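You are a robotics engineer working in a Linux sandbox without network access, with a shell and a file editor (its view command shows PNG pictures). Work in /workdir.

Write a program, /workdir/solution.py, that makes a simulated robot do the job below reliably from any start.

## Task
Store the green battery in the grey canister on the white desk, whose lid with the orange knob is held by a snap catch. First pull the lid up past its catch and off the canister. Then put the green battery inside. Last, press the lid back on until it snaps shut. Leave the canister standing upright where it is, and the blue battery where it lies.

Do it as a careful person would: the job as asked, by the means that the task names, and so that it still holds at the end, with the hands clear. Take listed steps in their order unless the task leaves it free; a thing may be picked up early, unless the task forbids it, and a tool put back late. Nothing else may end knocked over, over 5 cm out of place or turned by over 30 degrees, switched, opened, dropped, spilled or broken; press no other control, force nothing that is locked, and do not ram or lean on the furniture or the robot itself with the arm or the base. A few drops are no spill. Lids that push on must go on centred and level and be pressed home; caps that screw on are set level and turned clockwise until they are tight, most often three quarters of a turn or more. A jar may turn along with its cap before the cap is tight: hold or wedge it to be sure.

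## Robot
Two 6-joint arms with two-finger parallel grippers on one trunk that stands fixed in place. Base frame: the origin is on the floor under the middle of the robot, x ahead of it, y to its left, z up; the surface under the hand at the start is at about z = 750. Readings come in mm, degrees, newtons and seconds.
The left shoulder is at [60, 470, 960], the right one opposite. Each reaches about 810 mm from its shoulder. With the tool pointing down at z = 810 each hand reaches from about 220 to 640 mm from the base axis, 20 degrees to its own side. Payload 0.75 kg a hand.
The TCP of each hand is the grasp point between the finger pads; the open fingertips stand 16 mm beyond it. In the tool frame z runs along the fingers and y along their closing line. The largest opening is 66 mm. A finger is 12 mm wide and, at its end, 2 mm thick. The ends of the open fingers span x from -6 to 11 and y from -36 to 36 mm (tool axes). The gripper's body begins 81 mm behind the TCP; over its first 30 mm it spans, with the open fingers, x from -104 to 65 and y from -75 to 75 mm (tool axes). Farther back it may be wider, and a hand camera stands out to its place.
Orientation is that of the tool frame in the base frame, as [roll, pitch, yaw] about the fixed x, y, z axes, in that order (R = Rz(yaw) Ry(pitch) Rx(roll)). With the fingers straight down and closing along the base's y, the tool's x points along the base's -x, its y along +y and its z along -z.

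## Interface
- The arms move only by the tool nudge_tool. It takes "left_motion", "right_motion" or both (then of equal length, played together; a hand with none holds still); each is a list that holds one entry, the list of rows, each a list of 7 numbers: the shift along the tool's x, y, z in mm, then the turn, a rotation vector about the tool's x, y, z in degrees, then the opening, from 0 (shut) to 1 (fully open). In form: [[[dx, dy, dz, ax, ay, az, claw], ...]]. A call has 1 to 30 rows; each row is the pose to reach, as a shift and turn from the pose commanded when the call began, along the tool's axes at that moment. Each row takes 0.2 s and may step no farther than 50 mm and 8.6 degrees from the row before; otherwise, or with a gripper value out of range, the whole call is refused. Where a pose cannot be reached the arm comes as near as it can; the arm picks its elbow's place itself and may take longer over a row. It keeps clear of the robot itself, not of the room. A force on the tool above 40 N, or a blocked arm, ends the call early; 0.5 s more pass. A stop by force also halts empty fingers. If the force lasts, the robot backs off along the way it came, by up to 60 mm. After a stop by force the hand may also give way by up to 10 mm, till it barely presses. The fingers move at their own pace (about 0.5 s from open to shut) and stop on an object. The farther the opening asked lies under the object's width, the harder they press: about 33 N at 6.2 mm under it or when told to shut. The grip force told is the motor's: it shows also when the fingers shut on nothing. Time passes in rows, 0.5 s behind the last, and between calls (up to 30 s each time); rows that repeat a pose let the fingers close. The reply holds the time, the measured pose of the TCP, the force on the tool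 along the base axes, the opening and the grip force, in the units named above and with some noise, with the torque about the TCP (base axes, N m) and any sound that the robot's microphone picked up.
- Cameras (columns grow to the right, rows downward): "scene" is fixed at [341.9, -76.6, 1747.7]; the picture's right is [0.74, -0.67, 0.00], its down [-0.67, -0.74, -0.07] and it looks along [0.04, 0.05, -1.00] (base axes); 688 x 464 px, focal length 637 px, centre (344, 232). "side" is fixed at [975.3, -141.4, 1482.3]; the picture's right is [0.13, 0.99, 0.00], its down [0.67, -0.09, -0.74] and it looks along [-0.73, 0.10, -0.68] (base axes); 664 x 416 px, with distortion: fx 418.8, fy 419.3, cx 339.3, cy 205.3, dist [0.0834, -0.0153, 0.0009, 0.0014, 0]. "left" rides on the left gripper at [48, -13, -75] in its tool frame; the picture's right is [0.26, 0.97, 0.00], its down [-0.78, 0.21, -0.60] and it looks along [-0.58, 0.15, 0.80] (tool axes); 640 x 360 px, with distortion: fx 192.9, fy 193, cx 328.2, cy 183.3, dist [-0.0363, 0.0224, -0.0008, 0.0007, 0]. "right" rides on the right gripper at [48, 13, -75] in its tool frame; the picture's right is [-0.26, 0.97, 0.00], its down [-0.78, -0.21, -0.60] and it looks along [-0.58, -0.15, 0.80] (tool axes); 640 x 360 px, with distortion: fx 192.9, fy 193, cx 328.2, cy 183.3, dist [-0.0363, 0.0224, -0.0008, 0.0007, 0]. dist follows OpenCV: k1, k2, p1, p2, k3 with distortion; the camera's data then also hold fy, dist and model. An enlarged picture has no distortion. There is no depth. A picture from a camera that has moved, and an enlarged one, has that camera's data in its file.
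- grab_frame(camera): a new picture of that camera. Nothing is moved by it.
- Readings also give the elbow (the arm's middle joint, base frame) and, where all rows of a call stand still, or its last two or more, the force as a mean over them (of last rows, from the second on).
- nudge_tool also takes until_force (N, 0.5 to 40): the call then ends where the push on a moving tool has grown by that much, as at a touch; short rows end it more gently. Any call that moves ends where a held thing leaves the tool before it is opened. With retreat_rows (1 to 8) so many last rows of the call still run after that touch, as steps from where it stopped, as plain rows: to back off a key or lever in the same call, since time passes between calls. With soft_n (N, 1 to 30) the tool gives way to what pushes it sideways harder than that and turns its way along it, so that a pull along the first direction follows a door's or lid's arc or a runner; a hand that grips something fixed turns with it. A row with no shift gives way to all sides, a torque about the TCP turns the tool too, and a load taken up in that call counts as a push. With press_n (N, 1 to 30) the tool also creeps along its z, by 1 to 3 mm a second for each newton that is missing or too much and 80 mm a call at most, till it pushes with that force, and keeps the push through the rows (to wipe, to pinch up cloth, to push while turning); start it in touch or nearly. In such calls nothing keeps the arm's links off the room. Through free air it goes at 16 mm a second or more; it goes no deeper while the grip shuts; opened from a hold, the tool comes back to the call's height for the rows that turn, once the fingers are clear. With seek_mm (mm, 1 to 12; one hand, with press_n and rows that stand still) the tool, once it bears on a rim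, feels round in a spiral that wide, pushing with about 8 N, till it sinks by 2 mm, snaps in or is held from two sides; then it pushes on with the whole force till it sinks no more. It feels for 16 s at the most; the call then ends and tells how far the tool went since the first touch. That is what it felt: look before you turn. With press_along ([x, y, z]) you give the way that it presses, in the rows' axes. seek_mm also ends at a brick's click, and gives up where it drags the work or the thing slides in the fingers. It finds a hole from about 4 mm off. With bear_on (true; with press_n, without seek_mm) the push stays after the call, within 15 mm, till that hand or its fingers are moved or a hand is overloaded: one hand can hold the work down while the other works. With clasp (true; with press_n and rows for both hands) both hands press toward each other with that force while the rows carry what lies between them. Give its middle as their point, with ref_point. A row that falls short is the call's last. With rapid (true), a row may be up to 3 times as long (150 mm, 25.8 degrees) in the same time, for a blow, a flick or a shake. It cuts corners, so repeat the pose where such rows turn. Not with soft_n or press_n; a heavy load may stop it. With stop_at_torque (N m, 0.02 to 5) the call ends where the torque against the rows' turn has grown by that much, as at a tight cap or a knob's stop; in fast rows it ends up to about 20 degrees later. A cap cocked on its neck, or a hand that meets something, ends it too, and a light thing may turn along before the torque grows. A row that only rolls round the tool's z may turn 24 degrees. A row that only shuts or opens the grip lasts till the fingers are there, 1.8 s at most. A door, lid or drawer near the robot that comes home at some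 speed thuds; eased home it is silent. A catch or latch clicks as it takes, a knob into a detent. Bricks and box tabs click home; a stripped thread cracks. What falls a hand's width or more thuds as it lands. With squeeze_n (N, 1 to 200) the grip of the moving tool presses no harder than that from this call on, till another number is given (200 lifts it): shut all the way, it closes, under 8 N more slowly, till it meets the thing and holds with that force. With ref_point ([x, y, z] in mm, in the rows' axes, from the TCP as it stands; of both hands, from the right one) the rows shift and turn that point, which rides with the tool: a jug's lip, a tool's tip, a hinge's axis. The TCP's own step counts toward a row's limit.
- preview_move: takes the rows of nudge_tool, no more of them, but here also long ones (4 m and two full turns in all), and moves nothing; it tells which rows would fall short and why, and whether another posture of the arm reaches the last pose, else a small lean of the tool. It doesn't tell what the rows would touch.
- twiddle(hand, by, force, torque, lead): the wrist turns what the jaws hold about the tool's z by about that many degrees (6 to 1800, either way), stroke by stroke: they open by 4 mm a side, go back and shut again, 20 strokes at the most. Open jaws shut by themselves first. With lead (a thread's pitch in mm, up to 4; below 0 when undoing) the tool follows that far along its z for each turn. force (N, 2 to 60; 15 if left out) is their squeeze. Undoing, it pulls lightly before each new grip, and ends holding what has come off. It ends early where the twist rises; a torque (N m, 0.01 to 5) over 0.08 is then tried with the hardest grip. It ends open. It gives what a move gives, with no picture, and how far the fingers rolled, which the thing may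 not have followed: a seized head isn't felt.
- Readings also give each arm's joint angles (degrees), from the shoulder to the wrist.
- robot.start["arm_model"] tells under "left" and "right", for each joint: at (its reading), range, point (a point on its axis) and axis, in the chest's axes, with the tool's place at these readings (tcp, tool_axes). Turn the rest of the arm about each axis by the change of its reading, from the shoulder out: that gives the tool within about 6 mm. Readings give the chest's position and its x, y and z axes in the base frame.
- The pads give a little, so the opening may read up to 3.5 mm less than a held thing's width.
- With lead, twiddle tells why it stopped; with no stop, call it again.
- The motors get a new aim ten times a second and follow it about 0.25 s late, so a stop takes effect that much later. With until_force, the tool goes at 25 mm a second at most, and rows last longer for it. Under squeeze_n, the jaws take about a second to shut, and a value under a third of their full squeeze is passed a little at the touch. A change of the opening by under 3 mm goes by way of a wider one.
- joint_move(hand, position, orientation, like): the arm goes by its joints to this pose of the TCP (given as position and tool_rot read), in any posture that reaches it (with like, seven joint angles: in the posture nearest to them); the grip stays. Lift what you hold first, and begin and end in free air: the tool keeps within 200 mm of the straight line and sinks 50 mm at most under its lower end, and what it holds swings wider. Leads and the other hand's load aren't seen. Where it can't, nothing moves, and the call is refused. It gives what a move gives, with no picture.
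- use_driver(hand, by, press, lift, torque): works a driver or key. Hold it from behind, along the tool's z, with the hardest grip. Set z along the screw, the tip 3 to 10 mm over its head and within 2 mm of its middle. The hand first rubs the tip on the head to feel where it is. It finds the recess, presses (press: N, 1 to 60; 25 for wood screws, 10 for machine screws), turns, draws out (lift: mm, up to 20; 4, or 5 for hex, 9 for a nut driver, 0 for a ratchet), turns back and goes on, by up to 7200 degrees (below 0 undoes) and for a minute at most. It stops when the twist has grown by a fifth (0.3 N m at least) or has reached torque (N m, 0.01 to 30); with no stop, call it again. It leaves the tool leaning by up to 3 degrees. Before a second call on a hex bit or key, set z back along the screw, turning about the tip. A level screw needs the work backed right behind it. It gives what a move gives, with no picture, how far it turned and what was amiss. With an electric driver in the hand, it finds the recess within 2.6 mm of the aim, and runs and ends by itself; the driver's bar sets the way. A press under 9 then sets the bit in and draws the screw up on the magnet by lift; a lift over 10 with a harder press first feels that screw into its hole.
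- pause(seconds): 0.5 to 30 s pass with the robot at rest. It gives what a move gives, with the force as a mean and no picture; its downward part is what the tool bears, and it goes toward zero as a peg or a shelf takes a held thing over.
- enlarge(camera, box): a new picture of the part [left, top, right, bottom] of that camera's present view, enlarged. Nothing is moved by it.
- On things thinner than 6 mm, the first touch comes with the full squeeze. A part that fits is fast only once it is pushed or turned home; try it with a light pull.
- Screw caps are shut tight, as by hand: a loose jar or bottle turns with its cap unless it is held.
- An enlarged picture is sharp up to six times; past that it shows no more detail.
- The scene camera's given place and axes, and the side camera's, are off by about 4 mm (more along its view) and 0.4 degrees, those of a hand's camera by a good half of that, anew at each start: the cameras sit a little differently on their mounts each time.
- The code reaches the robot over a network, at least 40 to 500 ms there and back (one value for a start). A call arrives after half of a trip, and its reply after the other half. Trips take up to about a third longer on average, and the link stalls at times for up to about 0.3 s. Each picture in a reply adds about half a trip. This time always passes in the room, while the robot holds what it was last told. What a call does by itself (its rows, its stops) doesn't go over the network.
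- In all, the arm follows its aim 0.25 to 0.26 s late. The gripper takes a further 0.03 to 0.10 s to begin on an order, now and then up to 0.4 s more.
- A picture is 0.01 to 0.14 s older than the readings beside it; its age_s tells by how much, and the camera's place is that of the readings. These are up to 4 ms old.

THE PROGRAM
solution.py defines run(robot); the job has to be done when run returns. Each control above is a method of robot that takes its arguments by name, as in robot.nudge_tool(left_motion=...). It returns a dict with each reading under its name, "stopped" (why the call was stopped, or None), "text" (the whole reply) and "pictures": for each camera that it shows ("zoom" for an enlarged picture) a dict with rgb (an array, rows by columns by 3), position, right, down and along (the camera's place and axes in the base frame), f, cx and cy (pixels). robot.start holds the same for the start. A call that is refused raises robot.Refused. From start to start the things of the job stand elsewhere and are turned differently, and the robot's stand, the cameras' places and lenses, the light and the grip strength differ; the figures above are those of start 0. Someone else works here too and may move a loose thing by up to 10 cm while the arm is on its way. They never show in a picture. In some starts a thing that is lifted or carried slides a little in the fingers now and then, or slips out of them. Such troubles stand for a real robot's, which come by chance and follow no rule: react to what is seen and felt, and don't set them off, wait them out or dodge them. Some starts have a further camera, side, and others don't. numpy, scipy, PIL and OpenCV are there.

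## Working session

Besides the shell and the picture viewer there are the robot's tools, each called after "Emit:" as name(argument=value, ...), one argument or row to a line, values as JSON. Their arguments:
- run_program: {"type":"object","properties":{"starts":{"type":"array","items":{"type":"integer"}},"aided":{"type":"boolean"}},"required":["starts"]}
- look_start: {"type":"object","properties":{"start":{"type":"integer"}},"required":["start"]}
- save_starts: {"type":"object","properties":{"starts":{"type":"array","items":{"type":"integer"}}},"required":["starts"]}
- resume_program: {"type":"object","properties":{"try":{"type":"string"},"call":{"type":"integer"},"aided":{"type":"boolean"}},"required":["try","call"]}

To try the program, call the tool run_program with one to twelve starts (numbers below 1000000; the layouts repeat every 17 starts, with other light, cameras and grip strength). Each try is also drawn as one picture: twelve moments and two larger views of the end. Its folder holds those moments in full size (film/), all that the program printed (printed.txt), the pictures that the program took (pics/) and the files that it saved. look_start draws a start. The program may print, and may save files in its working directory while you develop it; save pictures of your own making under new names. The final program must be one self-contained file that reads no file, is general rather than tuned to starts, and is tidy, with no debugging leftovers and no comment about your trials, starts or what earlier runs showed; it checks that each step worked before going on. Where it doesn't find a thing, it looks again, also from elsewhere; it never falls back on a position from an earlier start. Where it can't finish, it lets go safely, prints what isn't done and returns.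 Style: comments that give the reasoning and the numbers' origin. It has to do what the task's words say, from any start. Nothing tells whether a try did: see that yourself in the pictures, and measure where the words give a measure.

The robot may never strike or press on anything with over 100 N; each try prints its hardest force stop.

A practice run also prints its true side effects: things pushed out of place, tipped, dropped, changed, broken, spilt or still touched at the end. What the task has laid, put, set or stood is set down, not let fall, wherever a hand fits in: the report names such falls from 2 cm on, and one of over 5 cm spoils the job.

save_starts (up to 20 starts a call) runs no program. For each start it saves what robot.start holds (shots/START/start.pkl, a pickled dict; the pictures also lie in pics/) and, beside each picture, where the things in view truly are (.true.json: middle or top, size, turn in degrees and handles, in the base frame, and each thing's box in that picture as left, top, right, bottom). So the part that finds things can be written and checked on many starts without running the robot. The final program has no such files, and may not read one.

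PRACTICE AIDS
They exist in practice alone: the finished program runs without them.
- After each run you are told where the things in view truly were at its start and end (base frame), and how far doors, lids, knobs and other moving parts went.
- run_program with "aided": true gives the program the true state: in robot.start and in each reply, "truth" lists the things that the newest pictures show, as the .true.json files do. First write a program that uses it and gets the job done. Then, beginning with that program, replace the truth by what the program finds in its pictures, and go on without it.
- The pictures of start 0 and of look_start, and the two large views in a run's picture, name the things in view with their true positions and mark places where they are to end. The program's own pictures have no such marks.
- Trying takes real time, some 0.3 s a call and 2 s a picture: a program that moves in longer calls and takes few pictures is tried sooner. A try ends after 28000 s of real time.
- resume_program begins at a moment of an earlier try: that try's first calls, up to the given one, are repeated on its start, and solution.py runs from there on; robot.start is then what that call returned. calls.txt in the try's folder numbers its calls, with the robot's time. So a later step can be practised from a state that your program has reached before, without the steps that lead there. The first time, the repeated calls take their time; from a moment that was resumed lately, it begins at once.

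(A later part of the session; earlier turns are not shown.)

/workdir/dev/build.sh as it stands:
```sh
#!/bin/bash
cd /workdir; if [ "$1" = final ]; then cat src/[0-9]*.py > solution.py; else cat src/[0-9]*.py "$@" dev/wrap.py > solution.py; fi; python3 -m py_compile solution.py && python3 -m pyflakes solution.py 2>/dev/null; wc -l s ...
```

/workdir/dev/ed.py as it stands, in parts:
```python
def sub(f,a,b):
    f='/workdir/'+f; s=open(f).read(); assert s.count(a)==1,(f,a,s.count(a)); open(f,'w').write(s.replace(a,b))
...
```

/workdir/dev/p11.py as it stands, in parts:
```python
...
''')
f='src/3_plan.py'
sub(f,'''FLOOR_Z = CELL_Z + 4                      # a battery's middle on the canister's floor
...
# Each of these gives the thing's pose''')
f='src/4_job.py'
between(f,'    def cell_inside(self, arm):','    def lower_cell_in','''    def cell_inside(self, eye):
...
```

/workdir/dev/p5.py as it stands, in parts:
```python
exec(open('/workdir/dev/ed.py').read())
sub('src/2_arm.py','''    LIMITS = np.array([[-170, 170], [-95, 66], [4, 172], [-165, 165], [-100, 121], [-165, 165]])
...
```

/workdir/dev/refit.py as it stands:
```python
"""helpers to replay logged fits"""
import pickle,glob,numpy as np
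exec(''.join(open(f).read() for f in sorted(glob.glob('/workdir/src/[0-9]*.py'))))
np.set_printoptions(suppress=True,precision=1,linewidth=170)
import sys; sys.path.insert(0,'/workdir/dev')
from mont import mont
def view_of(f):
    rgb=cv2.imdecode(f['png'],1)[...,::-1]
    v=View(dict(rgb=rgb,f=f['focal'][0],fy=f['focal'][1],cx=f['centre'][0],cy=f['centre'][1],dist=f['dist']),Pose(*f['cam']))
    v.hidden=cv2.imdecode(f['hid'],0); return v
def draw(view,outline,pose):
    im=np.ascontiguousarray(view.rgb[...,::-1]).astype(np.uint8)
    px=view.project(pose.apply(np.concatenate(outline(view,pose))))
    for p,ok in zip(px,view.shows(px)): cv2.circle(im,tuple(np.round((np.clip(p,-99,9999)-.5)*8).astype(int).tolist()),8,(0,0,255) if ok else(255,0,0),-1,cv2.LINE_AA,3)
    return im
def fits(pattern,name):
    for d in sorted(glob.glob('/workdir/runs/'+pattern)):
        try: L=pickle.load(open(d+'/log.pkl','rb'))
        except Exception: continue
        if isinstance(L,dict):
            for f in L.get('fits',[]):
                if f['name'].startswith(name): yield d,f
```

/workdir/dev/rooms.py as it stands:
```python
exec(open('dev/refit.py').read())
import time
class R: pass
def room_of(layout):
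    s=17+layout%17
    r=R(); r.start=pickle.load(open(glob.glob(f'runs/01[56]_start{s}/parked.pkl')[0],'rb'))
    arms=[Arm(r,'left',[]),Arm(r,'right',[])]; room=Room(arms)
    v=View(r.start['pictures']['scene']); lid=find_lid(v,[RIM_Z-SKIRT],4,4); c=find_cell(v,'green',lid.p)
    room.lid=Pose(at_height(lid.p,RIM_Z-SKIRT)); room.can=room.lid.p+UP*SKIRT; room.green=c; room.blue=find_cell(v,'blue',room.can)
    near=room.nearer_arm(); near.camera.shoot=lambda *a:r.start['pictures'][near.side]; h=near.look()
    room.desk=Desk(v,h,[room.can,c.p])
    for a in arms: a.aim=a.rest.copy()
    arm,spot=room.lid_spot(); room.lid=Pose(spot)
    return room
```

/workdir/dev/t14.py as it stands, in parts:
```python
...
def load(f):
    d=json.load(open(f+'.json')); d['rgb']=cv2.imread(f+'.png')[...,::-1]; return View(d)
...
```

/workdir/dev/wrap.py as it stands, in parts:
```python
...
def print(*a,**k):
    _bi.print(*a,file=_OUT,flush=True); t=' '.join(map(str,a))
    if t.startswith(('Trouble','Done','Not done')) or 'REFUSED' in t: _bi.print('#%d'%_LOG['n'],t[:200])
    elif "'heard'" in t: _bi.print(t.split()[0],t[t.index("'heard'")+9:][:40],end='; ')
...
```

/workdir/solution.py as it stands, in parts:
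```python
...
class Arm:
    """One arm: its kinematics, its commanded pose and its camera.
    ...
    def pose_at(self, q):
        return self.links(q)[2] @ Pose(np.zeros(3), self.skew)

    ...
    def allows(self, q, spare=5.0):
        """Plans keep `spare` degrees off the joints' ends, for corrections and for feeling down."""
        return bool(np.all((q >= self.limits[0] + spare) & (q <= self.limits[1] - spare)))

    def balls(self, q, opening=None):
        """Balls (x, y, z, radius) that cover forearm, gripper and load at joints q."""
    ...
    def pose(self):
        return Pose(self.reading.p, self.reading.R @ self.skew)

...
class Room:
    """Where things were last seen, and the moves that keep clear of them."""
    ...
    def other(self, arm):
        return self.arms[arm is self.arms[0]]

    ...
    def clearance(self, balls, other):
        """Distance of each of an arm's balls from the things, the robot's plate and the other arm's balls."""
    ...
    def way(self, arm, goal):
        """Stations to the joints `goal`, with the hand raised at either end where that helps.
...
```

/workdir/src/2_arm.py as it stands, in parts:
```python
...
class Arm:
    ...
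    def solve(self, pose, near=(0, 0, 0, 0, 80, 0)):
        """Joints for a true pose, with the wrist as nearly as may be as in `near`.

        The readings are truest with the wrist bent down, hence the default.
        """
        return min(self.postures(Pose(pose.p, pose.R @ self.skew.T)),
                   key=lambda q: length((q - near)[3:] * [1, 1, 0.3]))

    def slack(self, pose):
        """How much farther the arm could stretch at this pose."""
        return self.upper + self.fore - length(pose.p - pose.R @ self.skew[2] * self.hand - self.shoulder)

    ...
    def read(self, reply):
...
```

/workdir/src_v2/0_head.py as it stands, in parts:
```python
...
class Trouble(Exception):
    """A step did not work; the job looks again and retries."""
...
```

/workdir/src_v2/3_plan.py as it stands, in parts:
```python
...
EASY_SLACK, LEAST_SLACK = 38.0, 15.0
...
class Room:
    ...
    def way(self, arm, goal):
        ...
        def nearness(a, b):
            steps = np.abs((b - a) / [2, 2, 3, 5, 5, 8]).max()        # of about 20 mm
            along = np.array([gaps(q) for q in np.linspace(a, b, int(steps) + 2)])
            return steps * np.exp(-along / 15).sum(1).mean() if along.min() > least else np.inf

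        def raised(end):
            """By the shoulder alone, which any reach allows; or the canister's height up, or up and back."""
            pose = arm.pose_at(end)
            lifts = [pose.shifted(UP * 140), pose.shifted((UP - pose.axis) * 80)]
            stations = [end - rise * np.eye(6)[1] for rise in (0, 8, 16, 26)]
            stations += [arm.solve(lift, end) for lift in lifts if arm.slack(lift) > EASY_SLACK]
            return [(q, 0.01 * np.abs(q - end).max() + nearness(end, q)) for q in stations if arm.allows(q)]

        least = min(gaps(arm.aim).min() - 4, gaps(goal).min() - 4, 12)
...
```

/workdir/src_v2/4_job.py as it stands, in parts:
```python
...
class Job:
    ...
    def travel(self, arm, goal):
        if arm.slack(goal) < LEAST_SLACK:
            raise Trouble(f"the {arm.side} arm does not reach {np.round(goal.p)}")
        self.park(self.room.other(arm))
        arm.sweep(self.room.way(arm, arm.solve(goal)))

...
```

Emit:
run_program(
  starts=[41004,42008,43012,44016,45020,46024,47028,48032,49036,50040,51044,52048],
  aided=false,
)

```text
start 41004: the program ran to its end; ended at 244 s after 162 calls; force stops 0; side effects: none; picture: runs/035_start41004/film.png
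truly, at the start (base frame, mm): canister middle [433.0, -62.0, 817.0], turned -67.0 degrees; aa battery middle [592.0, -67.0, 757.0], turned -172.0 degrees; lid middle [433.0, -62.0, 893.0], turned -67.0 degrees; aa battery middle [259.0, -290.0, 757.0], turned -45.0 degrees
truly, at the end (base frame, mm): canister middle [435.0, -57.0, 817.0], turned -66.0 degrees; aa battery middle [425.0, -69.0, 761.0], turned -126.0 degrees; aa battery middle [259.0, -290.0, 757.0], turned -45.0 degrees; lid middle [435.0, -57.0, 893.0], turned -67.0 degrees
truly, parts that move: ctrl key slides from 0 (shut) to 2 (open) mm: -0 at the start, -0 to -0 on the way, -0 at the end; esc key slides from 0 (shut) to 2 (open) mm: -0 at the start, -0 to -0 on the way, -0 at the end; tab key slides from 0 (shut) to 2 (open) mm: -0 at the start, -0 to -0 on the way, -0 at the end; caps key slides from 0 (shut) to 2 (open) mm: -0 at the start, -0 to -0 on the way, -0 at the end; one key slides from 0 (shut) to 2 (open) mm: -0 at the start, -0 to -0 on the way, -0 at the end
Trouble: the battery has slid in the fingers.
Done: the green battery is in the canister and the lid has snapped shut.

start 42008: the program ran to its end; ended at 204 s after 132 calls; force stops 0; side effects: none; picture: runs/035_start42008/film.png
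truly, at the start (base frame, mm): canister middle [294.0, -88.0, 817.0], turned 63.0 degrees; aa battery middle [521.0, 36.0, 757.0], turned -81.0 degrees; lid middle [294.0, -88.0, 893.0], turned 63.0 degrees; aa battery middle [231.0, -192.0, 757.0], turned -45.0 degrees
truly, at the end (base frame, mm): canister middle [295.0, -82.0, 817.0], turned 63.0 degrees; aa battery middle [291.0, -92.0, 761.0], turned -121.0 degrees; lid middle [295.0, -82.0, 893.0], turned 63.0 degrees; aa battery middle [231.0, -192.0, 757.0], turned -45.0 degrees
Done: the green battery is in the canister and the lid has snapped shut.

start 43012: the program ran to its end; ended at 201 s after 126 calls; force stops 0; side effects: none; picture: runs/035_start43012/film.png
truly, at the start (base frame, mm): canister middle [296.0, -7.0, 817.0], turned -35.0 degrees; aa battery middle [587.0, -41.0, 757.0], turned 15.0 degrees; lid middle [296.0, -7.0, 893.0], turned -35.0 degrees; aa battery middle [246.0, -207.0, 757.0], turned -45.0 degrees
truly, at the end (base frame, mm): canister middle [297.0, -7.0, 817.0], turned -35.0 degrees; aa battery middle [294.0, -13.0, 761.0], turned 63.0 degrees; aa battery middle [246.0, -207.0, 757.0], turned -45.0 degrees; lid middle [297.0, -7.0, 892.0], turned -34.0 degrees
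Done: the green battery is in the canister and the lid has snapped shut.

start 44016: the program ran to its end; ended at 180 s after 126 calls; force stops 0; side effects: none; picture: runs/035_start44016/film.png
truly, at the start (base frame, mm): canister middle [236.0, 65.0, 817.0], turned -177.0 degrees; aa battery middle [308.0, 289.0, 757.0], turned 76.0 degrees; jewellery tree middle [466.0, 663.0, 873.0], turned -24.0 degrees
truly, at the end (base frame, mm): canister middle [238.0, 63.0, 817.0], turned -176.0 degrees; aa battery middle [240.0, 60.0, 761.0], turned 112.0 degrees; lid middle [238.0, 63.0, 893.0], turned -177.0 degrees
truly, parts that move: ctrl key slides from 0 (shut) to 2 (open) mm: -0 at the start, -0 to -0 on the way, -0 at the end; shift key slides from 0 (shut) to 2 (open) mm: -0 at the start, -0 to -0 on the way, -0 at the end; caps key slides from 0 (shut) to 2 (open) mm: -0 at the start, -0 to -0 on the way, -0 at the end; tab key slides from 0 (shut) to 2 (open) mm: -0 at the start, -0 to -0 on the way, -0 at the end
Done: the green battery is in the canister and the lid has snapped shut.

start 45020: the program ran to its end; ended at 215 s after 165 calls; force stops 0; side effects: none; picture: runs/035_start45020/film.png
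truly, at the start (base frame, mm): canister middle [383.0, -63.0, 817.0], turned 46.0 degrees; aa battery middle [562.0, 39.0, 757.0], turned -162.0 degrees; lid middle [383.0, -63.0, 893.0], turned 46.0 degrees; aa battery middle [337.0, -165.0, 757.0], turned -45.0 degrees
truly, at the end (base frame, mm): canister middle [390.0, -64.0, 817.0], turned 48.0 degrees; aa battery middle [382.0, -65.0, 761.0], turned -117.0 degrees; lid middle [389.0, -64.0, 892.0], turned 47.0 degrees; aa battery middle [337.0, -165.0, 757.0], turned -45.0 degrees
Done: the green battery is in the canister and the lid has snapped shut.

start 46024: the program ran to its end; ended at 2 s after 2 calls; force stops 0; side effects: none; picture: runs/035_start46024/film.png
truly, at the start (base frame, mm): canister middle [327.0, -132.0, 817.0], turned 21.0 degrees; aa battery middle [531.0, -57.0, 757.0], turned -14.0 degrees; lid middle [327.0, -132.0, 893.0], turned 21.0 degrees; aa battery middle [353.0, -313.0, 757.0], turned -45.0 degrees
truly, at the end (base frame, mm): canister middle [327.0, -132.0, 817.0], turned 21.0 degrees; aa battery middle [531.0, -57.0, 757.0], turned -14.0 degrees; lid middle [327.0, -132.0, 893.0], turned 21.0 degrees; aa battery middle [353.0, -313.0, 757.0], turned -45.0 degrees
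Trouble: there is no clear way for the left arm.
Trouble: there is no clear way for the left arm.
Trouble: there is no clear way for the left arm.
Trouble: there is no clear way for the left arm.
Trouble: there is no clear way for the left arm.
Trouble: there is no clear way for the left arm.
Trouble: there is no clear way for the left arm.
Trouble: there is no clear way for the left arm.
Trouble: there is no clear way for the left arm.
Trouble: there is no clear way for the left arm.
Trouble: there is no clear way for the left arm.
Not done: the lid is not off the canister; the green battery is not in the canister; the lid is not snapped back on.

start 47028: the program ran to its end; ended at 168 s after 134 calls; force stops 0; side effects: none; picture: runs/035_start47028/film.png
truly, at the start (base frame, mm): canister middle [469.0, 57.0, 817.0], turned -174.0 degrees; aa battery middle [582.0, 136.0, 757.0], turned 133.0 degrees; lid middle [469.0, 57.0, 893.0], turned -174.0 degrees; aa battery middle [337.0, -166.0, 757.0], turned -45.0 degrees
truly, at the end (base frame, mm): canister middle [471.0, 56.0, 817.0], turned -174.0 degrees; aa battery middle [471.0, 56.0, 761.0], turned 132.0 degrees; aa battery middle [337.0, -166.0, 757.0], turned -45.0 degrees; lid middle [471.0, 56.0, 893.0], turned -172.0 degrees
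Done: the green battery is in the canister and the lid has snapped shut.

start 48032: the program ran to its end; ended at 178 s after 128 calls; force stops 0; side effects: none; picture: runs/035_start48032/film.png
truly, at the start (base frame, mm): canister middle [352.0, -74.0, 817.0], turned -139.0 degrees; aa battery middle [521.0, -68.0, 757.0], turned 31.0 degrees; lid middle [352.0, -74.0, 893.0], turned -139.0 degrees; aa battery middle [358.0, -318.0, 757.0], turned -45.0 degrees
truly, at the end (base frame, mm): canister middle [354.0, -72.0, 817.0], turned -138.0 degrees; aa battery middle [359.0, -68.0, 761.0], turned 50.0 degrees; lid middle [354.0, -72.0, 893.0], turned -138.0 degrees; aa battery middle [358.0, -318.0, 757.0], turned -45.0 degrees
truly, parts that move: ctrl key slides from 0 (shut) to 2 (open) mm: -0 at the start, -0 to -0 on the way, -0 at the end; shift key slides from 0 (shut) to 2 (open) mm: -0 at the start, -0 to -0 on the way, -0 at the end; caps key slides from 0 (shut) to 2 (open) mm: -0 at the start, -0 to -0 on the way, -0 at the end; tab key slides from 0 (shut) to 2 (open) mm: -0 at the start, -0 to -0 on the way, -0 at the end; esc key slides from 0 (shut) to 2 (open) mm: -0 at the start, -0 to -0 on the way, -0 at the end; letter a key slides from 0 (shut) to 2 (open) mm: -0 at the start, -0 to -0 on the way, -0 at the end; one key slides from 0 (shut) to 2 (open) mm: -0 at the start, -0 to -0 on the way, -0 at the end; letter q key slides from 0 (shut) to 2 (open) mm: -0 at the start, -0 to -0 on the way, -0 at the end
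Done: the green battery is in the canister and the lid has snapped shut.

start 49036: the program ran to its end; ended at 151 s after 122 calls; force stops 0; side effects: none; picture: runs/035_start49036/film.png
truly, at the start (base frame, mm): canister middle [294.0, -86.0, 817.0], turned -98.0 degrees; aa battery middle [488.0, -18.0, 757.0], turned -169.0 degrees; lid middle [294.0, -86.0, 893.0], turned -98.0 degrees; aa battery middle [267.0, -235.0, 757.0], turned -45.0 degrees
truly, at the end (base frame, mm): canister middle [295.0, -84.0, 817.0], turned -97.0 degrees; aa battery middle [297.0, -82.0, 761.0], turned -122.0 degrees; lid middle [295.0, -84.0, 893.0], turned -98.0 degrees; aa battery middle [267.0, -235.0, 757.0], turned -45.0 degrees
truly, parts that move: ctrl key slides from 0 (shut) to 2 (open) mm: -0 at the start, -0 to -0 on the way, -0 at the end; caps key slides from 0 (shut) to 2 (open) mm: -0 at the start, -0 to -0 on the way, -0 at the end; shift key slides from 0 (shut) to 2 (open) mm: -0 at the start, -0 to -0 on the way, -0 at the end; tab key slides from 0 (shut) to 2 (open) mm: -0 at the start, -0 to -0 on the way, -0 at the end; esc key slides from 0 (shut) to 2 (open) mm: -0 at the start, -0 to -0 on the way, -0 at the end
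Done: the green battery is in the canister and the lid has snapped shut.

start 50040: the program ran to its end; ended at 184 s after 125 calls; force stops 0; side effects: none; picture: runs/035_start50040/film.png
truly, at the start (base frame, mm): canister middle [315.0, -18.0, 817.0], turned -149.0 degrees; aa battery middle [557.0, 107.0, 757.0], turned -113.0 degrees; lid middle [315.0, -18.0, 893.0], turned -149.0 degrees; aa battery middle [202.0, -163.0, 757.0], turned -45.0 degrees
truly, at the end (base frame, mm): canister middle [315.0, -16.0, 817.0], turned -149.0 degrees; aa battery middle [316.0, -5.0, 761.0], turned -69.0 degrees; aa battery middle [202.0, -163.0, 757.0], turned -45.0 degrees; lid middle [315.0, -16.0, 893.0], turned -149.0 degrees
Done: the green battery is in the canister and the lid has snapped shut.

start 51044: the program ran to its end; ended at 192 s after 124 calls; force stops 0; side effects: none; picture: runs/035_start51044/film.png
truly, at the start (base frame, mm): canister middle [261.0, -76.0, 817.0], turned -109.0 degrees; aa battery middle [494.0, 74.0, 757.0], turned 52.0 degrees; lid middle [261.0, -76.0, 893.0], turned -109.0 degrees; aa battery middle [211.0, -171.0, 757.0], turned -45.0 degrees
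truly, at the end (base frame, mm): canister middle [261.0, -75.0, 817.0], turned -108.0 degrees; aa battery middle [258.0, -81.0, 761.0], turned 60.0 degrees; lid middle [261.0, -75.0, 893.0], turned -109.0 degrees; aa battery middle [211.0, -171.0, 757.0], turned -45.0 degrees
Done: the green battery is in the canister and the lid has snapped shut.

start 52048: the program ran to its end; ended at 208 s after 160 calls; force stops 0; side effects: none; picture: runs/035_start52048/film.png
truly, at the start (base frame, mm): canister middle [333.0, 5.0, 817.0], turned -14.0 degrees; aa battery middle [496.0, -79.0, 757.0], turned -124.0 degrees; lid middle [333.0, 5.0, 893.0], turned -14.0 degrees; aa battery middle [293.0, -209.0, 757.0], turned -45.0 degrees
truly, at the end (base frame, mm): canister middle [335.0, 1.0, 817.0], turned -14.0 degrees; aa battery middle [327.0, -7.0, 761.0], turned -113.0 degrees; aa battery middle [293.0, -209.0, 757.0], turned -45.0 degrees; lid middle [335.0, 1.0, 893.0], turned -12.0 degrees
Trouble: the battery has slid in the fingers.
Done: the green battery is in the canister and the lid has snapped shut.
```

View /workdir/runs/035_start46024/film.png

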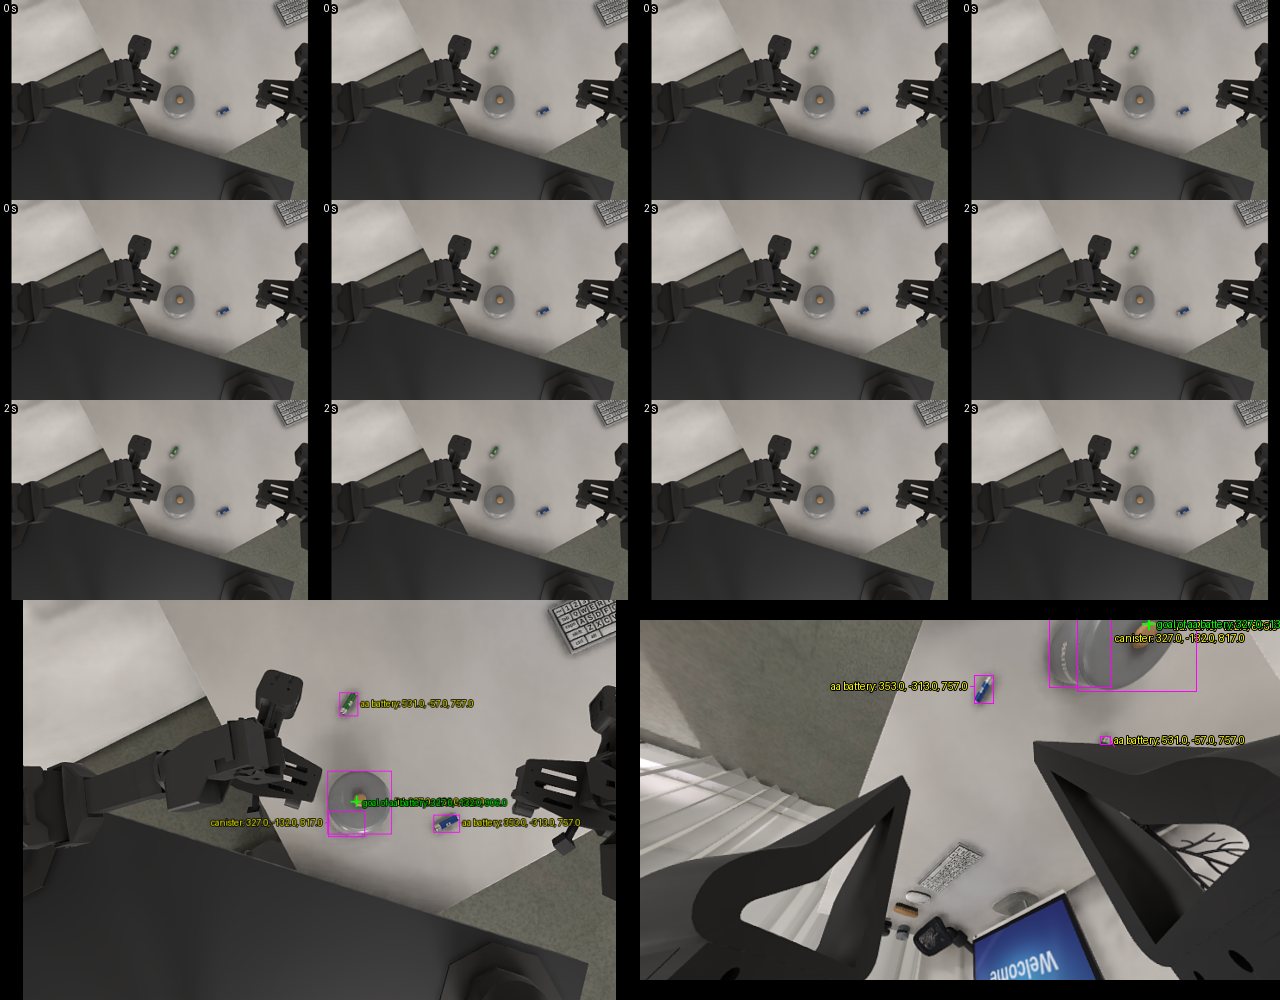

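Emit:
save_starts(
  starts=[46024],
)

```text
shots/46024: start.pkl, pics/000_scene.true.json, pics/000_right.true.json, pics/000_left.true.json, pics/000_side.true.json
```

```bash
cd /workdir && cat runs/035_start46024/calls.txt; ls shots | tr '\n' ' '; cat dev/t18.py | head -50
```

```text
1 1.0 s joint_move
2 1.9 s joint_move
0 1 10 11 12 13 14 15 16 2 3 4 46024 5 6 7 8 9 exec(open('dev/rooms.py').read())
from collections import Counter
rng=np.random.default_rng(int(sys.argv[1])); res=Counter()
for L in range(17):
  room=room_of(L); can0,g0=room.can.copy(),room.green.p.copy()
  for k in range(3):
    out=[]; room.relays=0
    for a in room.arms: a.aim=a.rest.copy(); a.claw=1.0
    while True:
        room.can=can0+np.r_[rng.uniform(-45,45,2),0]; p=g0+np.r_[rng.uniform(-45,45,2),0]
        if length((p-room.can)[:2])>125 and length(p[:2])<620 and room.can[0]>235 and (not room.blue or length((room.blue.p-room.can)[:2])>105): break
    yaw=rng.uniform(0,180); room.green=Pose(p,swing(UP,about_z(yaw)[:,0])); room.lid=Pose(room.can-UP*SKIRT)
    try:
        arm,spot=room.lid_spot(); out.append('lid %s%d'%(arm.side[0],lid_lean(arm,[spot,room.can])))
        room.way(arm,arm.solve(knob_grip(arm,room.lid.p+UP*50,lid_lean(arm,[spot,room.can]))))
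        room.lid=Pose(spot)
        while True:
            cost,g=room.cell_grip()
            if not g: raise Trouble('NOGRIP')
            above=g.at(room.green.p+UP*40); g.arm.claw=1.0 if room.gap(g.arm,above,OPEN)>20 else g.opening/OPEN
            room.way(g.arm,g.arm.solve(above)); g.arm.aim=g.arm.solve(above)
            out.append('%s y%d l%d s%d f%.0f c%.0f'%(g.arm.side[0],g.yaw,g.lean,g.slant,room.fall(g),cost))
            b=room.relays<4 and room.fall(g)>LONGEST_FALL and room.cell_spot(g)
            if not b: break
            room.way(g.arm,g.arm.solve(b.shifted(UP*40))); g.arm.aim=g.arm.rest.copy()
            room.relays+=1
            ax=b.R[:,1] if g.end_to_end else np.cross(b.R[:,1],UP)
            room.green=Pose(b.apply(g.middle)+np.r_[rng.normal(0,7,2),0],swing(UP,unit(ax))); out.append(str(room.green.p[:2].round()))
        if g.end_to_end: raise Trouble('E2E')
        room.way(g.arm,g.arm.solve(plunge(g.arm,room.can,-75)))
        key='relays%d fall%d'%(room.relays,room.fall(g)//5*5)
    except Trouble as t: key=str(t)
    res[key]+=1
    if key not in('relays0 fall35','relays0 fall40'): print(L,room.can[:2].round(),p[:2].round(),round(yaw),key,'|',' -> '.join(out),flush=True)
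print(res)
```

```bash
cd /workdir && cat dev/rooms.py; cat > dev/t19.py <<'E'
import pickle,sys
sys.path.insert(0,'/workdir')
from solution import *
s=pickle.load(open('shots/46024/start.pkl','rb'))
print(s['text'][:1500])
class R: pass
r=R(); r.start=s
arms=[Arm(r,side,[]) for side in ('left','right')]
room=Room(arms)
for a in arms:
    print(a.side,a.joints.round(1),a.rest,a.limits.round(0),a.allows(a.joints),a.allows(a.rest))
for a in arms:
    try: print(np.round(room.way(a,a.rest)))
    except Trouble as t: print(t)
E
python dev/t19.py
```

```text
exec(open('dev/refit.py').read())
import time
class R: pass
def room_of(layout):
    s=17+layout%17
    r=R(); r.start=pickle.load(open(glob.glob(f'runs/01[56]_start{s}/parked.pkl')[0],'rb'))
    arms=[Arm(r,'left',[]),Arm(r,'right',[])]; room=Room(arms)
    v=View(r.start['pictures']['scene']); lid=find_lid(v,[RIM_Z-SKIRT],4,4); c=find_cell(v,'green',lid.p)
    room.lid=Pose(at_height(lid.p,RIM_Z-SKIRT)); room.can=room.lid.p+UP*SKIRT; room.green=c; room.blue=find_cell(v,'blue',room.can)
    near=room.nearer_arm(); near.camera.shoot=lambda *a:r.start['pictures'][near.side]; h=near.look()
    room.desk=Desk(v,h,[room.can,c.p])
    for a in arms: a.aim=a.rest.copy()
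    arm,spot=room.lid_spot(); room.lid=Pose(spot)
    return room
time: 0.0
left_position: [290.2, 4.9, 1068.6]
left_tool_rot: [179.3, -0.4, 179.9]
left_wrist_force: [-0.1, 1.7, 0.3]
left_wrist_torque: [-0.22, -0.08, -0.01]
left_grip_width: 66.0
left_finger_force: 0.0
left_joint angles: [63.7, 47.6, 0.0, 12.3, 0.1, 120.8, 63.5]
left_elbow: [176.0, 234.9, 1118.0]
right_position: [355.1, -348.4, 1128.8]
right_tool_rot: [-179.7, -0.4, 180.0]
right_wrist_force: [-0.6, -1.4, 0.4]
right_wrist_torque: [0.0, -0.03, -0.01]
right_grip_width: 66.0
right_finger_force: 0.1
right_joint angles: [22.5, -6.0, 0.0, 83.6, -0.1, 102.9, 22.4]
right_elbow: [85.9, -459.0, 1265.1]
chest position: [0.0, 0.1, 960.1]
chest axes: [[1.0, 0.0, 0.0], [0.0, 1.0, 0.0], [0.0, 0.0, 1.0]]
left [-6.360e+01  4.820e+01  1.120e+01 -1.000e-01  1.214e+02 -6.360e+01] [-70. -25. 108.  -0.  97.  -0.] [[-175. -104.    2. -175. -105. -175.]
 [ 175.   70.  178.  175.  126.  175.]] False True
right [ 2.250e+01 -6.000e+00  8.370e+01 -1.000e-01  1.028e+02  2.240e+01] [ 70. -25. 108.   0.  97.   0.] [[-175. -104.    2. -175. -105. -175.]
 [ 175.   70.  178.  175.  126.  175.]] True True
there is no clear way for the left arm
[[ 22.  -6.  84.  -0. 103.  22.]
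 [ 70. -25. 108.   0.  97.   0.]
 [ 70. -25. 108.   0.  97.   0.]]
```

```bash
cd /workdir && cat dev/ed.py && python - <<'E'
exec(open('dev/ed.py').read())
sub('src/3_plan.py','''            stations = [end - rise * np.eye(6)[1] for rise in (0, 8, 16, 26)]
            stations += [arm.solve(lift, end) for lift in lifts if arm.slack(lift) > EASY_SLACK]
            return [(q, 0.01 * np.abs(q - end).max() + nearness(end, q)) for q in stations if arm.allows(q)]
''','''            stations = [end - rise * np.eye(6)[1] for rise in (0, 8, 16, 26)]
            stations += filter(arm.allows, [arm.solve(lift, end) for lift in lifts if arm.slack(lift) > EASY_SLACK])
            return [(q, 0.01 * np.abs(q - end).max() + nearness(end, q)) for q in stations]
''')
sub('src/4_job.py','''        if arm.slack(goal) < LEAST_SLACK:
            raise Trouble(f"the {arm.side} arm does not reach''','''        if arm.slack(goal) < LEAST_SLACK or not arm.allows(arm.solve(goal), 1.5):
            raise Trouble(f"the {arm.side} arm does not reach''')
E
dev/build.sh final; python dev/t19.py | tail -8
```

```text
def sub(f,a,b):
    f='/workdir/'+f; s=open(f).read(); assert s.count(a)==1,(f,a,s.count(a)); open(f,'w').write(s.replace(a,b))
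def between(f,a,b,new):
    f='/workdir/'+f; s=open(f).read(); assert s.count(a)==1,(a,s.count(a)); i=s.index(a); j=s.index(b,i+1) if b else len(s); open(f,'w').write(s[:i]+new+s[j:])
1484 solution.py
right [ 2.250e+01 -6.000e+00  8.370e+01 -1.000e-01  1.028e+02  2.240e+01] [ 70. -25. 108.   0.  97.   0.] [[-175. -104.    2. -175. -105. -175.]
 [ 175.   70.  178.  175.  126.  175.]] True True
[[-64.  48.  11.  -0. 121. -64.]
 [-70. -25. 108.  -0.  97.  -0.]
 [-70. -25. 108.  -0.  97.  -0.]]
[[ 22.  -6.  84.  -0. 103.  22.]
 [ 70. -25. 108.   0.  97.   0.]
 [ 70. -25. 108.   0.  97.   0.]]
```

Emit:
save_starts(
  starts=[60001,60002,60003,60004,60005,60006,60007,60008,60009,60010,60011,60012,60013,60014,60015,60016,60017,60018,60019,60020],
)

```text
shots/60001: start.pkl, pics/000_scene.true.json, pics/000_right.true.json, pics/000_left.true.json, pics/000_side.true.json
shots/60002: start.pkl, pics/000_scene.true.json, pics/000_right.true.json, pics/000_left.true.json, pics/000_side.true.json
shots/60003: start.pkl, pics/000_scene.true.json, pics/000_right.true.json, pics/000_left.true.json, pics/000_side.true.json
shots/60004: start.pkl, pics/000_scene.true.json, pics/000_right.true.json, pics/000_left.true.json, pics/000_side.true.json
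shots/60005: start.pkl, pics/000_scene.true.json, pics/000_right.true.json, pics/000_left.true.json, pics/000_side.true.json
shots/60006: start.pkl, pics/000_scene.true.json, pics/000_right.true.json, pics/000_left.true.json, pics/000_side.true.json
shots/60007: start.pkl, pics/000_scene.true.json, pics/000_right.true.json, pics/000_left.true.json, pics/000_side.true.json
shots/60008: start.pkl, pics/000_scene.true.json, pics/000_right.true.json, pics/000_left.true.json, pics/000_side.true.json
shots/60009: start.pkl, pics/000_scene.true.json, pics/000_right.true.json, pics/000_left.true.json, pics/000_side.true.json
shots/60010: start.pkl, pics/000_scene.true.json, pics/000_right.true.json, pics/000_left.true.json, pics/000_side.true.json
shots/60011: start.pkl, pics/000_scene.true.json, pics/000_right.true.json, pics/000_left.true.json, pics/000_side.true.json
shots/60012: start.pkl, pics/000_scene.true.json, pics/000_right.true.json, pics/000_left.true.json, pics/000_side.true.json
shots/60013: start.pkl, pics/000_scene.true.json, pics/000_right.true.json, pics/000_left.true.json, pics/000_side.true.json
shots/60014: start.pkl, pics/000_scene.true.json, pics/000_right.true.json, pics/000_left.true.json, pics/000_side.true.json
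shots/60015: start.pkl, pics/000_scene.true.json, pics/000_right.true.json, pics/000_left.true.json, pics/000_side.true.json
shots/60016: start.pkl, pics/000_scene.true.json, pics/000_right.true.json, pics/000_left.true.json, pics/000_side.true.json
shots/60017: start.pkl, pics/000_scene.true.json, pics/000_right.true.json, pics/000_left.true.json, pics/000_side.true.json
shots/60018: start.pkl, pics/000_scene.true.json, pics/000_right.true.json, pics/000_left.true.json, pics/000_side.true.json
shots/60019: start.pkl, pics/000_scene.true.json, pics/000_right.true.json, pics/000_left.true.json, pics/000_side.true.json
shots/60020: start.pkl, pics/000_scene.true.json, pics/000_right.true.json, pics/000_left.true.json, pics/000_side.true.json
```

Emit:
save_starts(
  starts=[700001,700002,700003,700004,700005,700006,700007,700008,700009,700010,700011,700012,700013,700014,700015,700016,700017,700018,700019,700020],
)

```text
shots/700001: start.pkl, pics/000_scene.true.json, pics/000_right.true.json, pics/000_left.true.json, pics/000_side.true.json
shots/700002: start.pkl, pics/000_scene.true.json, pics/000_right.true.json, pics/000_left.true.json, pics/000_side.true.json
shots/700003: start.pkl, pics/000_scene.true.json, pics/000_right.true.json, pics/000_left.true.json, pics/000_side.true.json
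shots/700004: start.pkl, pics/000_scene.true.json, pics/000_right.true.json, pics/000_left.true.json, pics/000_side.true.json
shots/700005: start.pkl, pics/000_scene.true.json, pics/000_right.true.json, pics/000_left.true.json, pics/000_side.true.json
shots/700006: start.pkl, pics/000_scene.true.json, pics/000_right.true.json, pics/000_left.true.json, pics/000_side.true.json
shots/700007: start.pkl, pics/000_scene.true.json, pics/000_right.true.json, pics/000_left.true.json, pics/000_side.true.json
shots/700008: start.pkl, pics/000_scene.true.json, pics/000_right.true.json, pics/000_left.true.json, pics/000_side.true.json
shots/700009: start.pkl, pics/000_scene.true.json, pics/000_right.true.json, pics/000_left.true.json, pics/000_side.true.json
shots/700010: start.pkl, pics/000_scene.true.json, pics/000_right.true.json, pics/000_left.true.json, pics/000_side.true.json
shots/700011: start.pkl, pics/000_scene.true.json, pics/000_right.true.json, pics/000_left.true.json, pics/000_side.true.json
shots/700012: start.pkl, pics/000_scene.true.json, pics/000_right.true.json, pics/000_left.true.json, pics/000_side.true.json
shots/700013: start.pkl, pics/000_scene.true.json, pics/000_right.true.json, pics/000_left.true.json, pics/000_side.true.json
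shots/700014: start.pkl, pics/000_scene.true.json, pics/000_right.true.json, pics/000_left.true.json, pics/000_side.true.json
shots/700015: start.pkl, pics/000_scene.true.json, pics/000_right.true.json, pics/000_left.true.json, pics/000_side.true.json
shots/700016: start.pkl, pics/000_scene.true.json, pics/000_right.true.json, pics/000_left.true.json, pics/000_side.true.json
shots/700017: start.pkl, pics/000_scene.true.json, pics/000_right.true.json, pics/000_left.true.json, pics/000_side.true.json
shots/700018: start.pkl, pics/000_scene.true.json, pics/000_right.true.json, pics/000_left.true.json, pics/000_side.true.json
shots/700019: start.pkl, pics/000_scene.true.json, pics/000_right.true.json, pics/000_left.true.json, pics/000_side.true.json
shots/700020: start.pkl, pics/000_scene.true.json, pics/000_right.true.json, pics/000_left.true.json, pics/000_side.true.json
```

```bash
cd /workdir && cat > dev/t20.py <<'E'
import pickle,sys,glob,json
sys.path.insert(0,'/workdir')
from solution import *
np.set_printoptions(suppress=True,linewidth=200)
class R: pass
rows=[]
for f in sorted(glob.glob('shots/*/start.pkl'),key=lambda f:(int(f.split('/')[1])%17,int(f.split('/')[1]))):
    n=int(f.split('/')[1]); r=R(); r.start=pickle.load(open(f,'rb'))
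    arms=[Arm(r,side,[]) for side in ('left','right')]; room=Room(arms)
    out=[]
    for a in arms:
        q0=a.aim.copy()
        o=room.other(a).balls(room.other(a).aim)
        try:
            w=room.way(a,a.rest); st=[q0]+w
            path=np.vstack([np.linspace(x,y,20) for x,y in zip(st,st[1:])])
            g=[room.clearance(a.balls(q),o).min() for q in path]; z=min(a.pose_at(q).p[2] for q in path)
            s='gap %3.0f>%3.0f z%.0f'%(g[0],min(g),z)
        except Trouble as t: s='NOWAY'
        out.append('%s slack %3.0f p%.0f %s'%(a.pose.p.round().astype(int),a.slack(a.pose),q0[4],s)); a.aim=a.rest
    print(n%17,n,' | '.join(out),'side' in r.start['pictures'])
E
python dev/t20.py
```

```text
0 0 [ 285   55 1070] slack  39 p103 gap  30> 30 z1070 | [ 258 -131 1110] slack  79 p102 gap 214>214 z1094 True
0 60010 [ 273   99 1071] slack  76 p97 gap 173>173 z1071 | [ 352 -226 1072] slack 113 p94 gap 274>243 z1072 True
0 700009 [ 277   88 1100] slack  49 p105 gap 128>128 z1094 | [ 291 -202 1140] slack  86 p106 gap 291>243 z1094 True
1 1 [ 280   79 1071] slack  58 p100 gap  85> 85 z1071 | [ 311 -170 1072] slack 104 p94 gap 253>242 z1072 True
1 60011 [ 275   92 1071] slack  70 p98 gap 187>187 z1071 | [ 336 -250 1114] slack 105 p101 gap 301>243 z1094 True
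1 700010 [ 283   65 1071] slack  47 p102 gap 172>172 z1071 | [ 364 -259 1072] slack 121 p93 gap 282>242 z1072 True
2 2 [ 265  118 1072] slack  91 p96 gap  60> 60 z1072 | [ 268 -110 1071] slack  84 p96 gap 204>204 z1071 True
2 60012 [ 274   96 1071] slack  72 p98 gap  30> 30 z1071 | [ 271 -102 1071] slack  79 p97 gap 198>198 z1071 True
2 700011 [ 280   76 1071] slack  56 p100 gap  21> 21 z1071 | [ 270 -105 1109] slack  58 p105 gap 194>194 z1094 True
3 3 [ 343  482 1160] slack 115 p109 gap 345>243 z1094 | [ 396 -471 1036] slack 169 p85 gap 278>230 z1036 True
3 60013 [ 394  427 1108] slack 120 p99 gap 329>243 z1094 | [ 396 -471 1036] slack 170 p85 gap 278>230 z1036 True
3 700012 [ 338  388 1167] slack 105 p110 gap 350>243 z1094 | [ 396 -471 1036] slack 170 p85 gap 278>230 z1036 True
4 4 [ 276   91 1097] slack  54 p104 gap  40> 40 z1094 | [ 267 -112 1071] slack  86 p96 gap 206>206 z1071 True
4 60014 [ 277   86 1071] slack  65 p99 gap  89> 89 z1071 | [ 313 -165 1072] slack 100 p95 gap 254>243 z1072 True
4 700013 [ 272  100 1071] slack  76 p97 gap 171>171 z1071 | [ 354 -223 1072] slack 109 p94 gap 276>243 z1072 True
5 5 [ 289   32 1069] slack  21 p108 gap 175>175 z1069 | [ 329 -298 1138] slack 110 p105 gap 319>243 z1094 True
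5 46024 [ 290    5 1069] slack  -0 p121 gap 202>202 z1069 | [ 355 -348 1129] slack 117 p103 gap 324>243 z1094 True
5 60015 [ 285   56 1069] slack  40 p103 gap 239>239 z1069 | [ 405 -379 1106] slack 107 p100 gap 334>243 z1094 True
5 700014 [ 290   10 1069] slack   3 p116 gap 134>134 z1069 | [ 312 -279 1152] slack 102 p107 gap 325>243 z1094 True
6 6 [ 281  216 1151] slack  89 p108 gap 118>118 z1094 | [ 284  -58 1070] slack  42 p102 gap 167>166 z1070 True
6 60016 [ 286  209 1127] slack 101 p103 gap 142>142 z1094 | [ 274  -94 1070] slack  71 p98 gap 192>192 z1070 True
6 700015 [ 333  254 1072] slack 137 p93 gap 168>150 z1072 | [ 280  -75 1070] slack  56 p100 gap 179>179 z1070 True
7 7 [ 278   86 1070] slack  64 p99 gap 105>105 z1070 | [ 307 -177 1124] slack  76 p105 gap 274>243 z1094 True
7 60017 [ 279   81 1071] slack  60 p99 gap 105>105 z1071 | [ 303 -185 1112] slack  91 p102 gap 280>243 z1094 True
7 700016 [ 288   38 1070] slack  25 p106 gap 165>165 z1070 | [ 387 -271 1072] slack 111 p94 gap 296>243 z1072 True
8 8 [ 284   58 1070] slack  41 p103 gap  77> 77 z1070 | [ 307 -177 1110] slack  86 p102 gap 275>243 z1094 True
8 60001 [ 286   46 1070] slack  31 p105 gap  58> 58 z1070 | [ 306 -178 1072] slack 112 p94 gap 250>241 z1072 True
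8 60018 [ 278   84 1093] slack  50 p104 gap 120>120 z1093 | [ 291 -202 1111] slack 106 p100 gap 280>243 z1094 True
8 700017 [ 285   50 1071] slack  35 p104 gap  69> 69 z1071 | [ 306 -178 1106] slack  90 p101 gap 276>243 z1094 True
9 9 [ 265  118 1071] slack  92 p95 gap  63> 63 z1071 | [ 267 -113 1071] slack  87 p96 gap 207>207 z1071 True
9 60002 [ 271  104 1070] slack  79 p97 gap  17> 17 z1070 | [ 279  -81 1071] slack  60 p99 gap 184>183 z1071 True
9 60019 [ 264  120 1071] slack  93 p95 gap  38> 38 z1071 | [ 280  -78 1101] slack  40 p106 gap 176>176 z1094 True
9 700001 [ 313  167 1071] slack 102 p95 gap 128>127 z1071 | [ 264 -122 1072] slack  94 p95 gap 213>213 z1072 True
9 700018 [ 308  175 1071] slack 109 p94 gap  88> 88 z1071 | [ 280  -77 1070] slack  57 p100 gap 181>181 z1070 True
10 10 [ 276   89 1098] slack  51 p105 gap 106>106 z1094 | [ 306 -179 1072] slack 112 p94 gap 250>240 z1072 True
10 60003 [ 277   85 1070] slack  64 p99 gap 155>155 z1070 | [ 355 -222 1072] slack 109 p94 gap 276>243 z1072 True
10 60020 [ 279   80 1110] slack  36 p109 gap 154>154 z1094 | [ 354 -224 1072] slack 111 p94 gap 275>243 z1072 True
10 700002 [ 280   75 1102] slack  37 p108 gap 101>101 z1094 | [ 297 -193 1115] slack  96 p101 gap 285>243 z1094 True
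10 700019 [ 282   68 1070] slack  50 p101 gap 139>139 z1070 | [ 354 -224 1072] slack 110 p94 gap 276>243 z1072 True
11 11 [ 271  104 1072] slack  80 p97 gap  60> 60 z1072 | [ 265 -118 1105] slack  70 p103 gap 204>204 z1094 True
11 60004 [ 277   87 1113] slack  40 p108 gap  33> 33 z1094 | [ 270 -106 1070] slack  82 p97 gap 202>202 z1070 True
11 700003 [ 278   86 1097] slack  49 p104 gap 102>102 z1094 | [ 305 -179 1071] slack 113 p94 gap 249>240 z1071 True
11 700020 [ 276   93 1071] slack  70 p98 gap  41> 41 z1071 | [ 266 -116 1070] slack  90 p96 gap 209>209 z1070 True
12 12 [ 264  121 1072] slack  94 p95 gap  47> 47 z1072 | [ 274  -93 1071] slack  71 p98 gap 192>192 z1071 True
12 60005 [ 264  121 1072] slack  94 p95 gap  63> 63 z1072 | [ 272 -102 1118] slack  49 p107 gap 192>192 z1094 True
12 700004 [ 313  166 1072] slack 101 p95 gap 120>119 z1072 | [ 267 -115 1071] slack  89 p96 gap 208>208 z1071 True
13 13 [ 283   65 1101] slack  29 p109 gap 132>132 z1094 | [ 272 -227 1151] slack  98 p107 gap 309>243 z1094 True
13 60006 [ 285   53 1070] slack  38 p103 gap  78> 78 z1070 | [ 303 -183 1130] slack  77 p106 gap 278>243 z1094 True
13 700005 [ 288   33 1070] slack  22 p107 gap  46> 46 z1070 | [ 306 -179 1072] slack 112 p94 gap 250>240 z1072 True
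14 14 [ 282   68 1071] slack  49 p101 gap  83> 83 z1071 | [ 304 -181 1071] slack 114 p94 gap 249>240 z1071 True
14 60007 [ 274   95 1071] slack  72 p98 gap 124>124 z1071 | [ 299 -190 1111] slack  96 p101 gap 282>243 z1094 True
14 700006 [ 273   98 1071] slack  74 p97 gap  55> 55 z1071 | [ 262 -124 1072] slack  97 p95 gap 215>215 z1072 True
15 15 [ 290   21 1069] slack  12 p111 gap 186>186 z1069 | [ 383 -311 1098] slack 111 p98 gap 314>243 z1094 True
15 60008 [ 284   60 1070] slack  43 p102 gap 154>154 z1070 | [ 332 -253 1101] slack 117 p98 gap 288>243 z1094 True
15 700007 [ 288   34 1070] slack  22 p107 gap 153>153 z1070 | [ 315 -275 1141] slack 107 p105 gap 317>243 z1094 True
16 16 [ 285   57 1070] slack  40 p103 gap 181>181 z1070 | [ 379 -271 1071] slack 116 p94 gap 291>243 z1071 True
16 60009 [ 283   65 1098] slack  31 p108 gap 164>164 z1094 | [ 328 -261 1120] slack 110 p102 gap 303>243 z1094 True
16 700008 [ 288   39 1070] slack  26 p106 gap 117>117 z1070 | [ 269 -231 1157] slack  97 p109 gap 312>243 z1094 True
```

```bash
cd /workdir && dev/build.sh && python -c "print([n for n in range(80000,80200) if n%17 in (5,15)])"
```

```text
1568 solution.py
[80000, 80007, 80017, 80024, 80034, 80041, 80051, 80058, 80068, 80075, 80085, 80092, 80102, 80109, 80119, 80126, 80136, 80143, 80153, 80160, 80170, 80177, 80187, 80194]
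```

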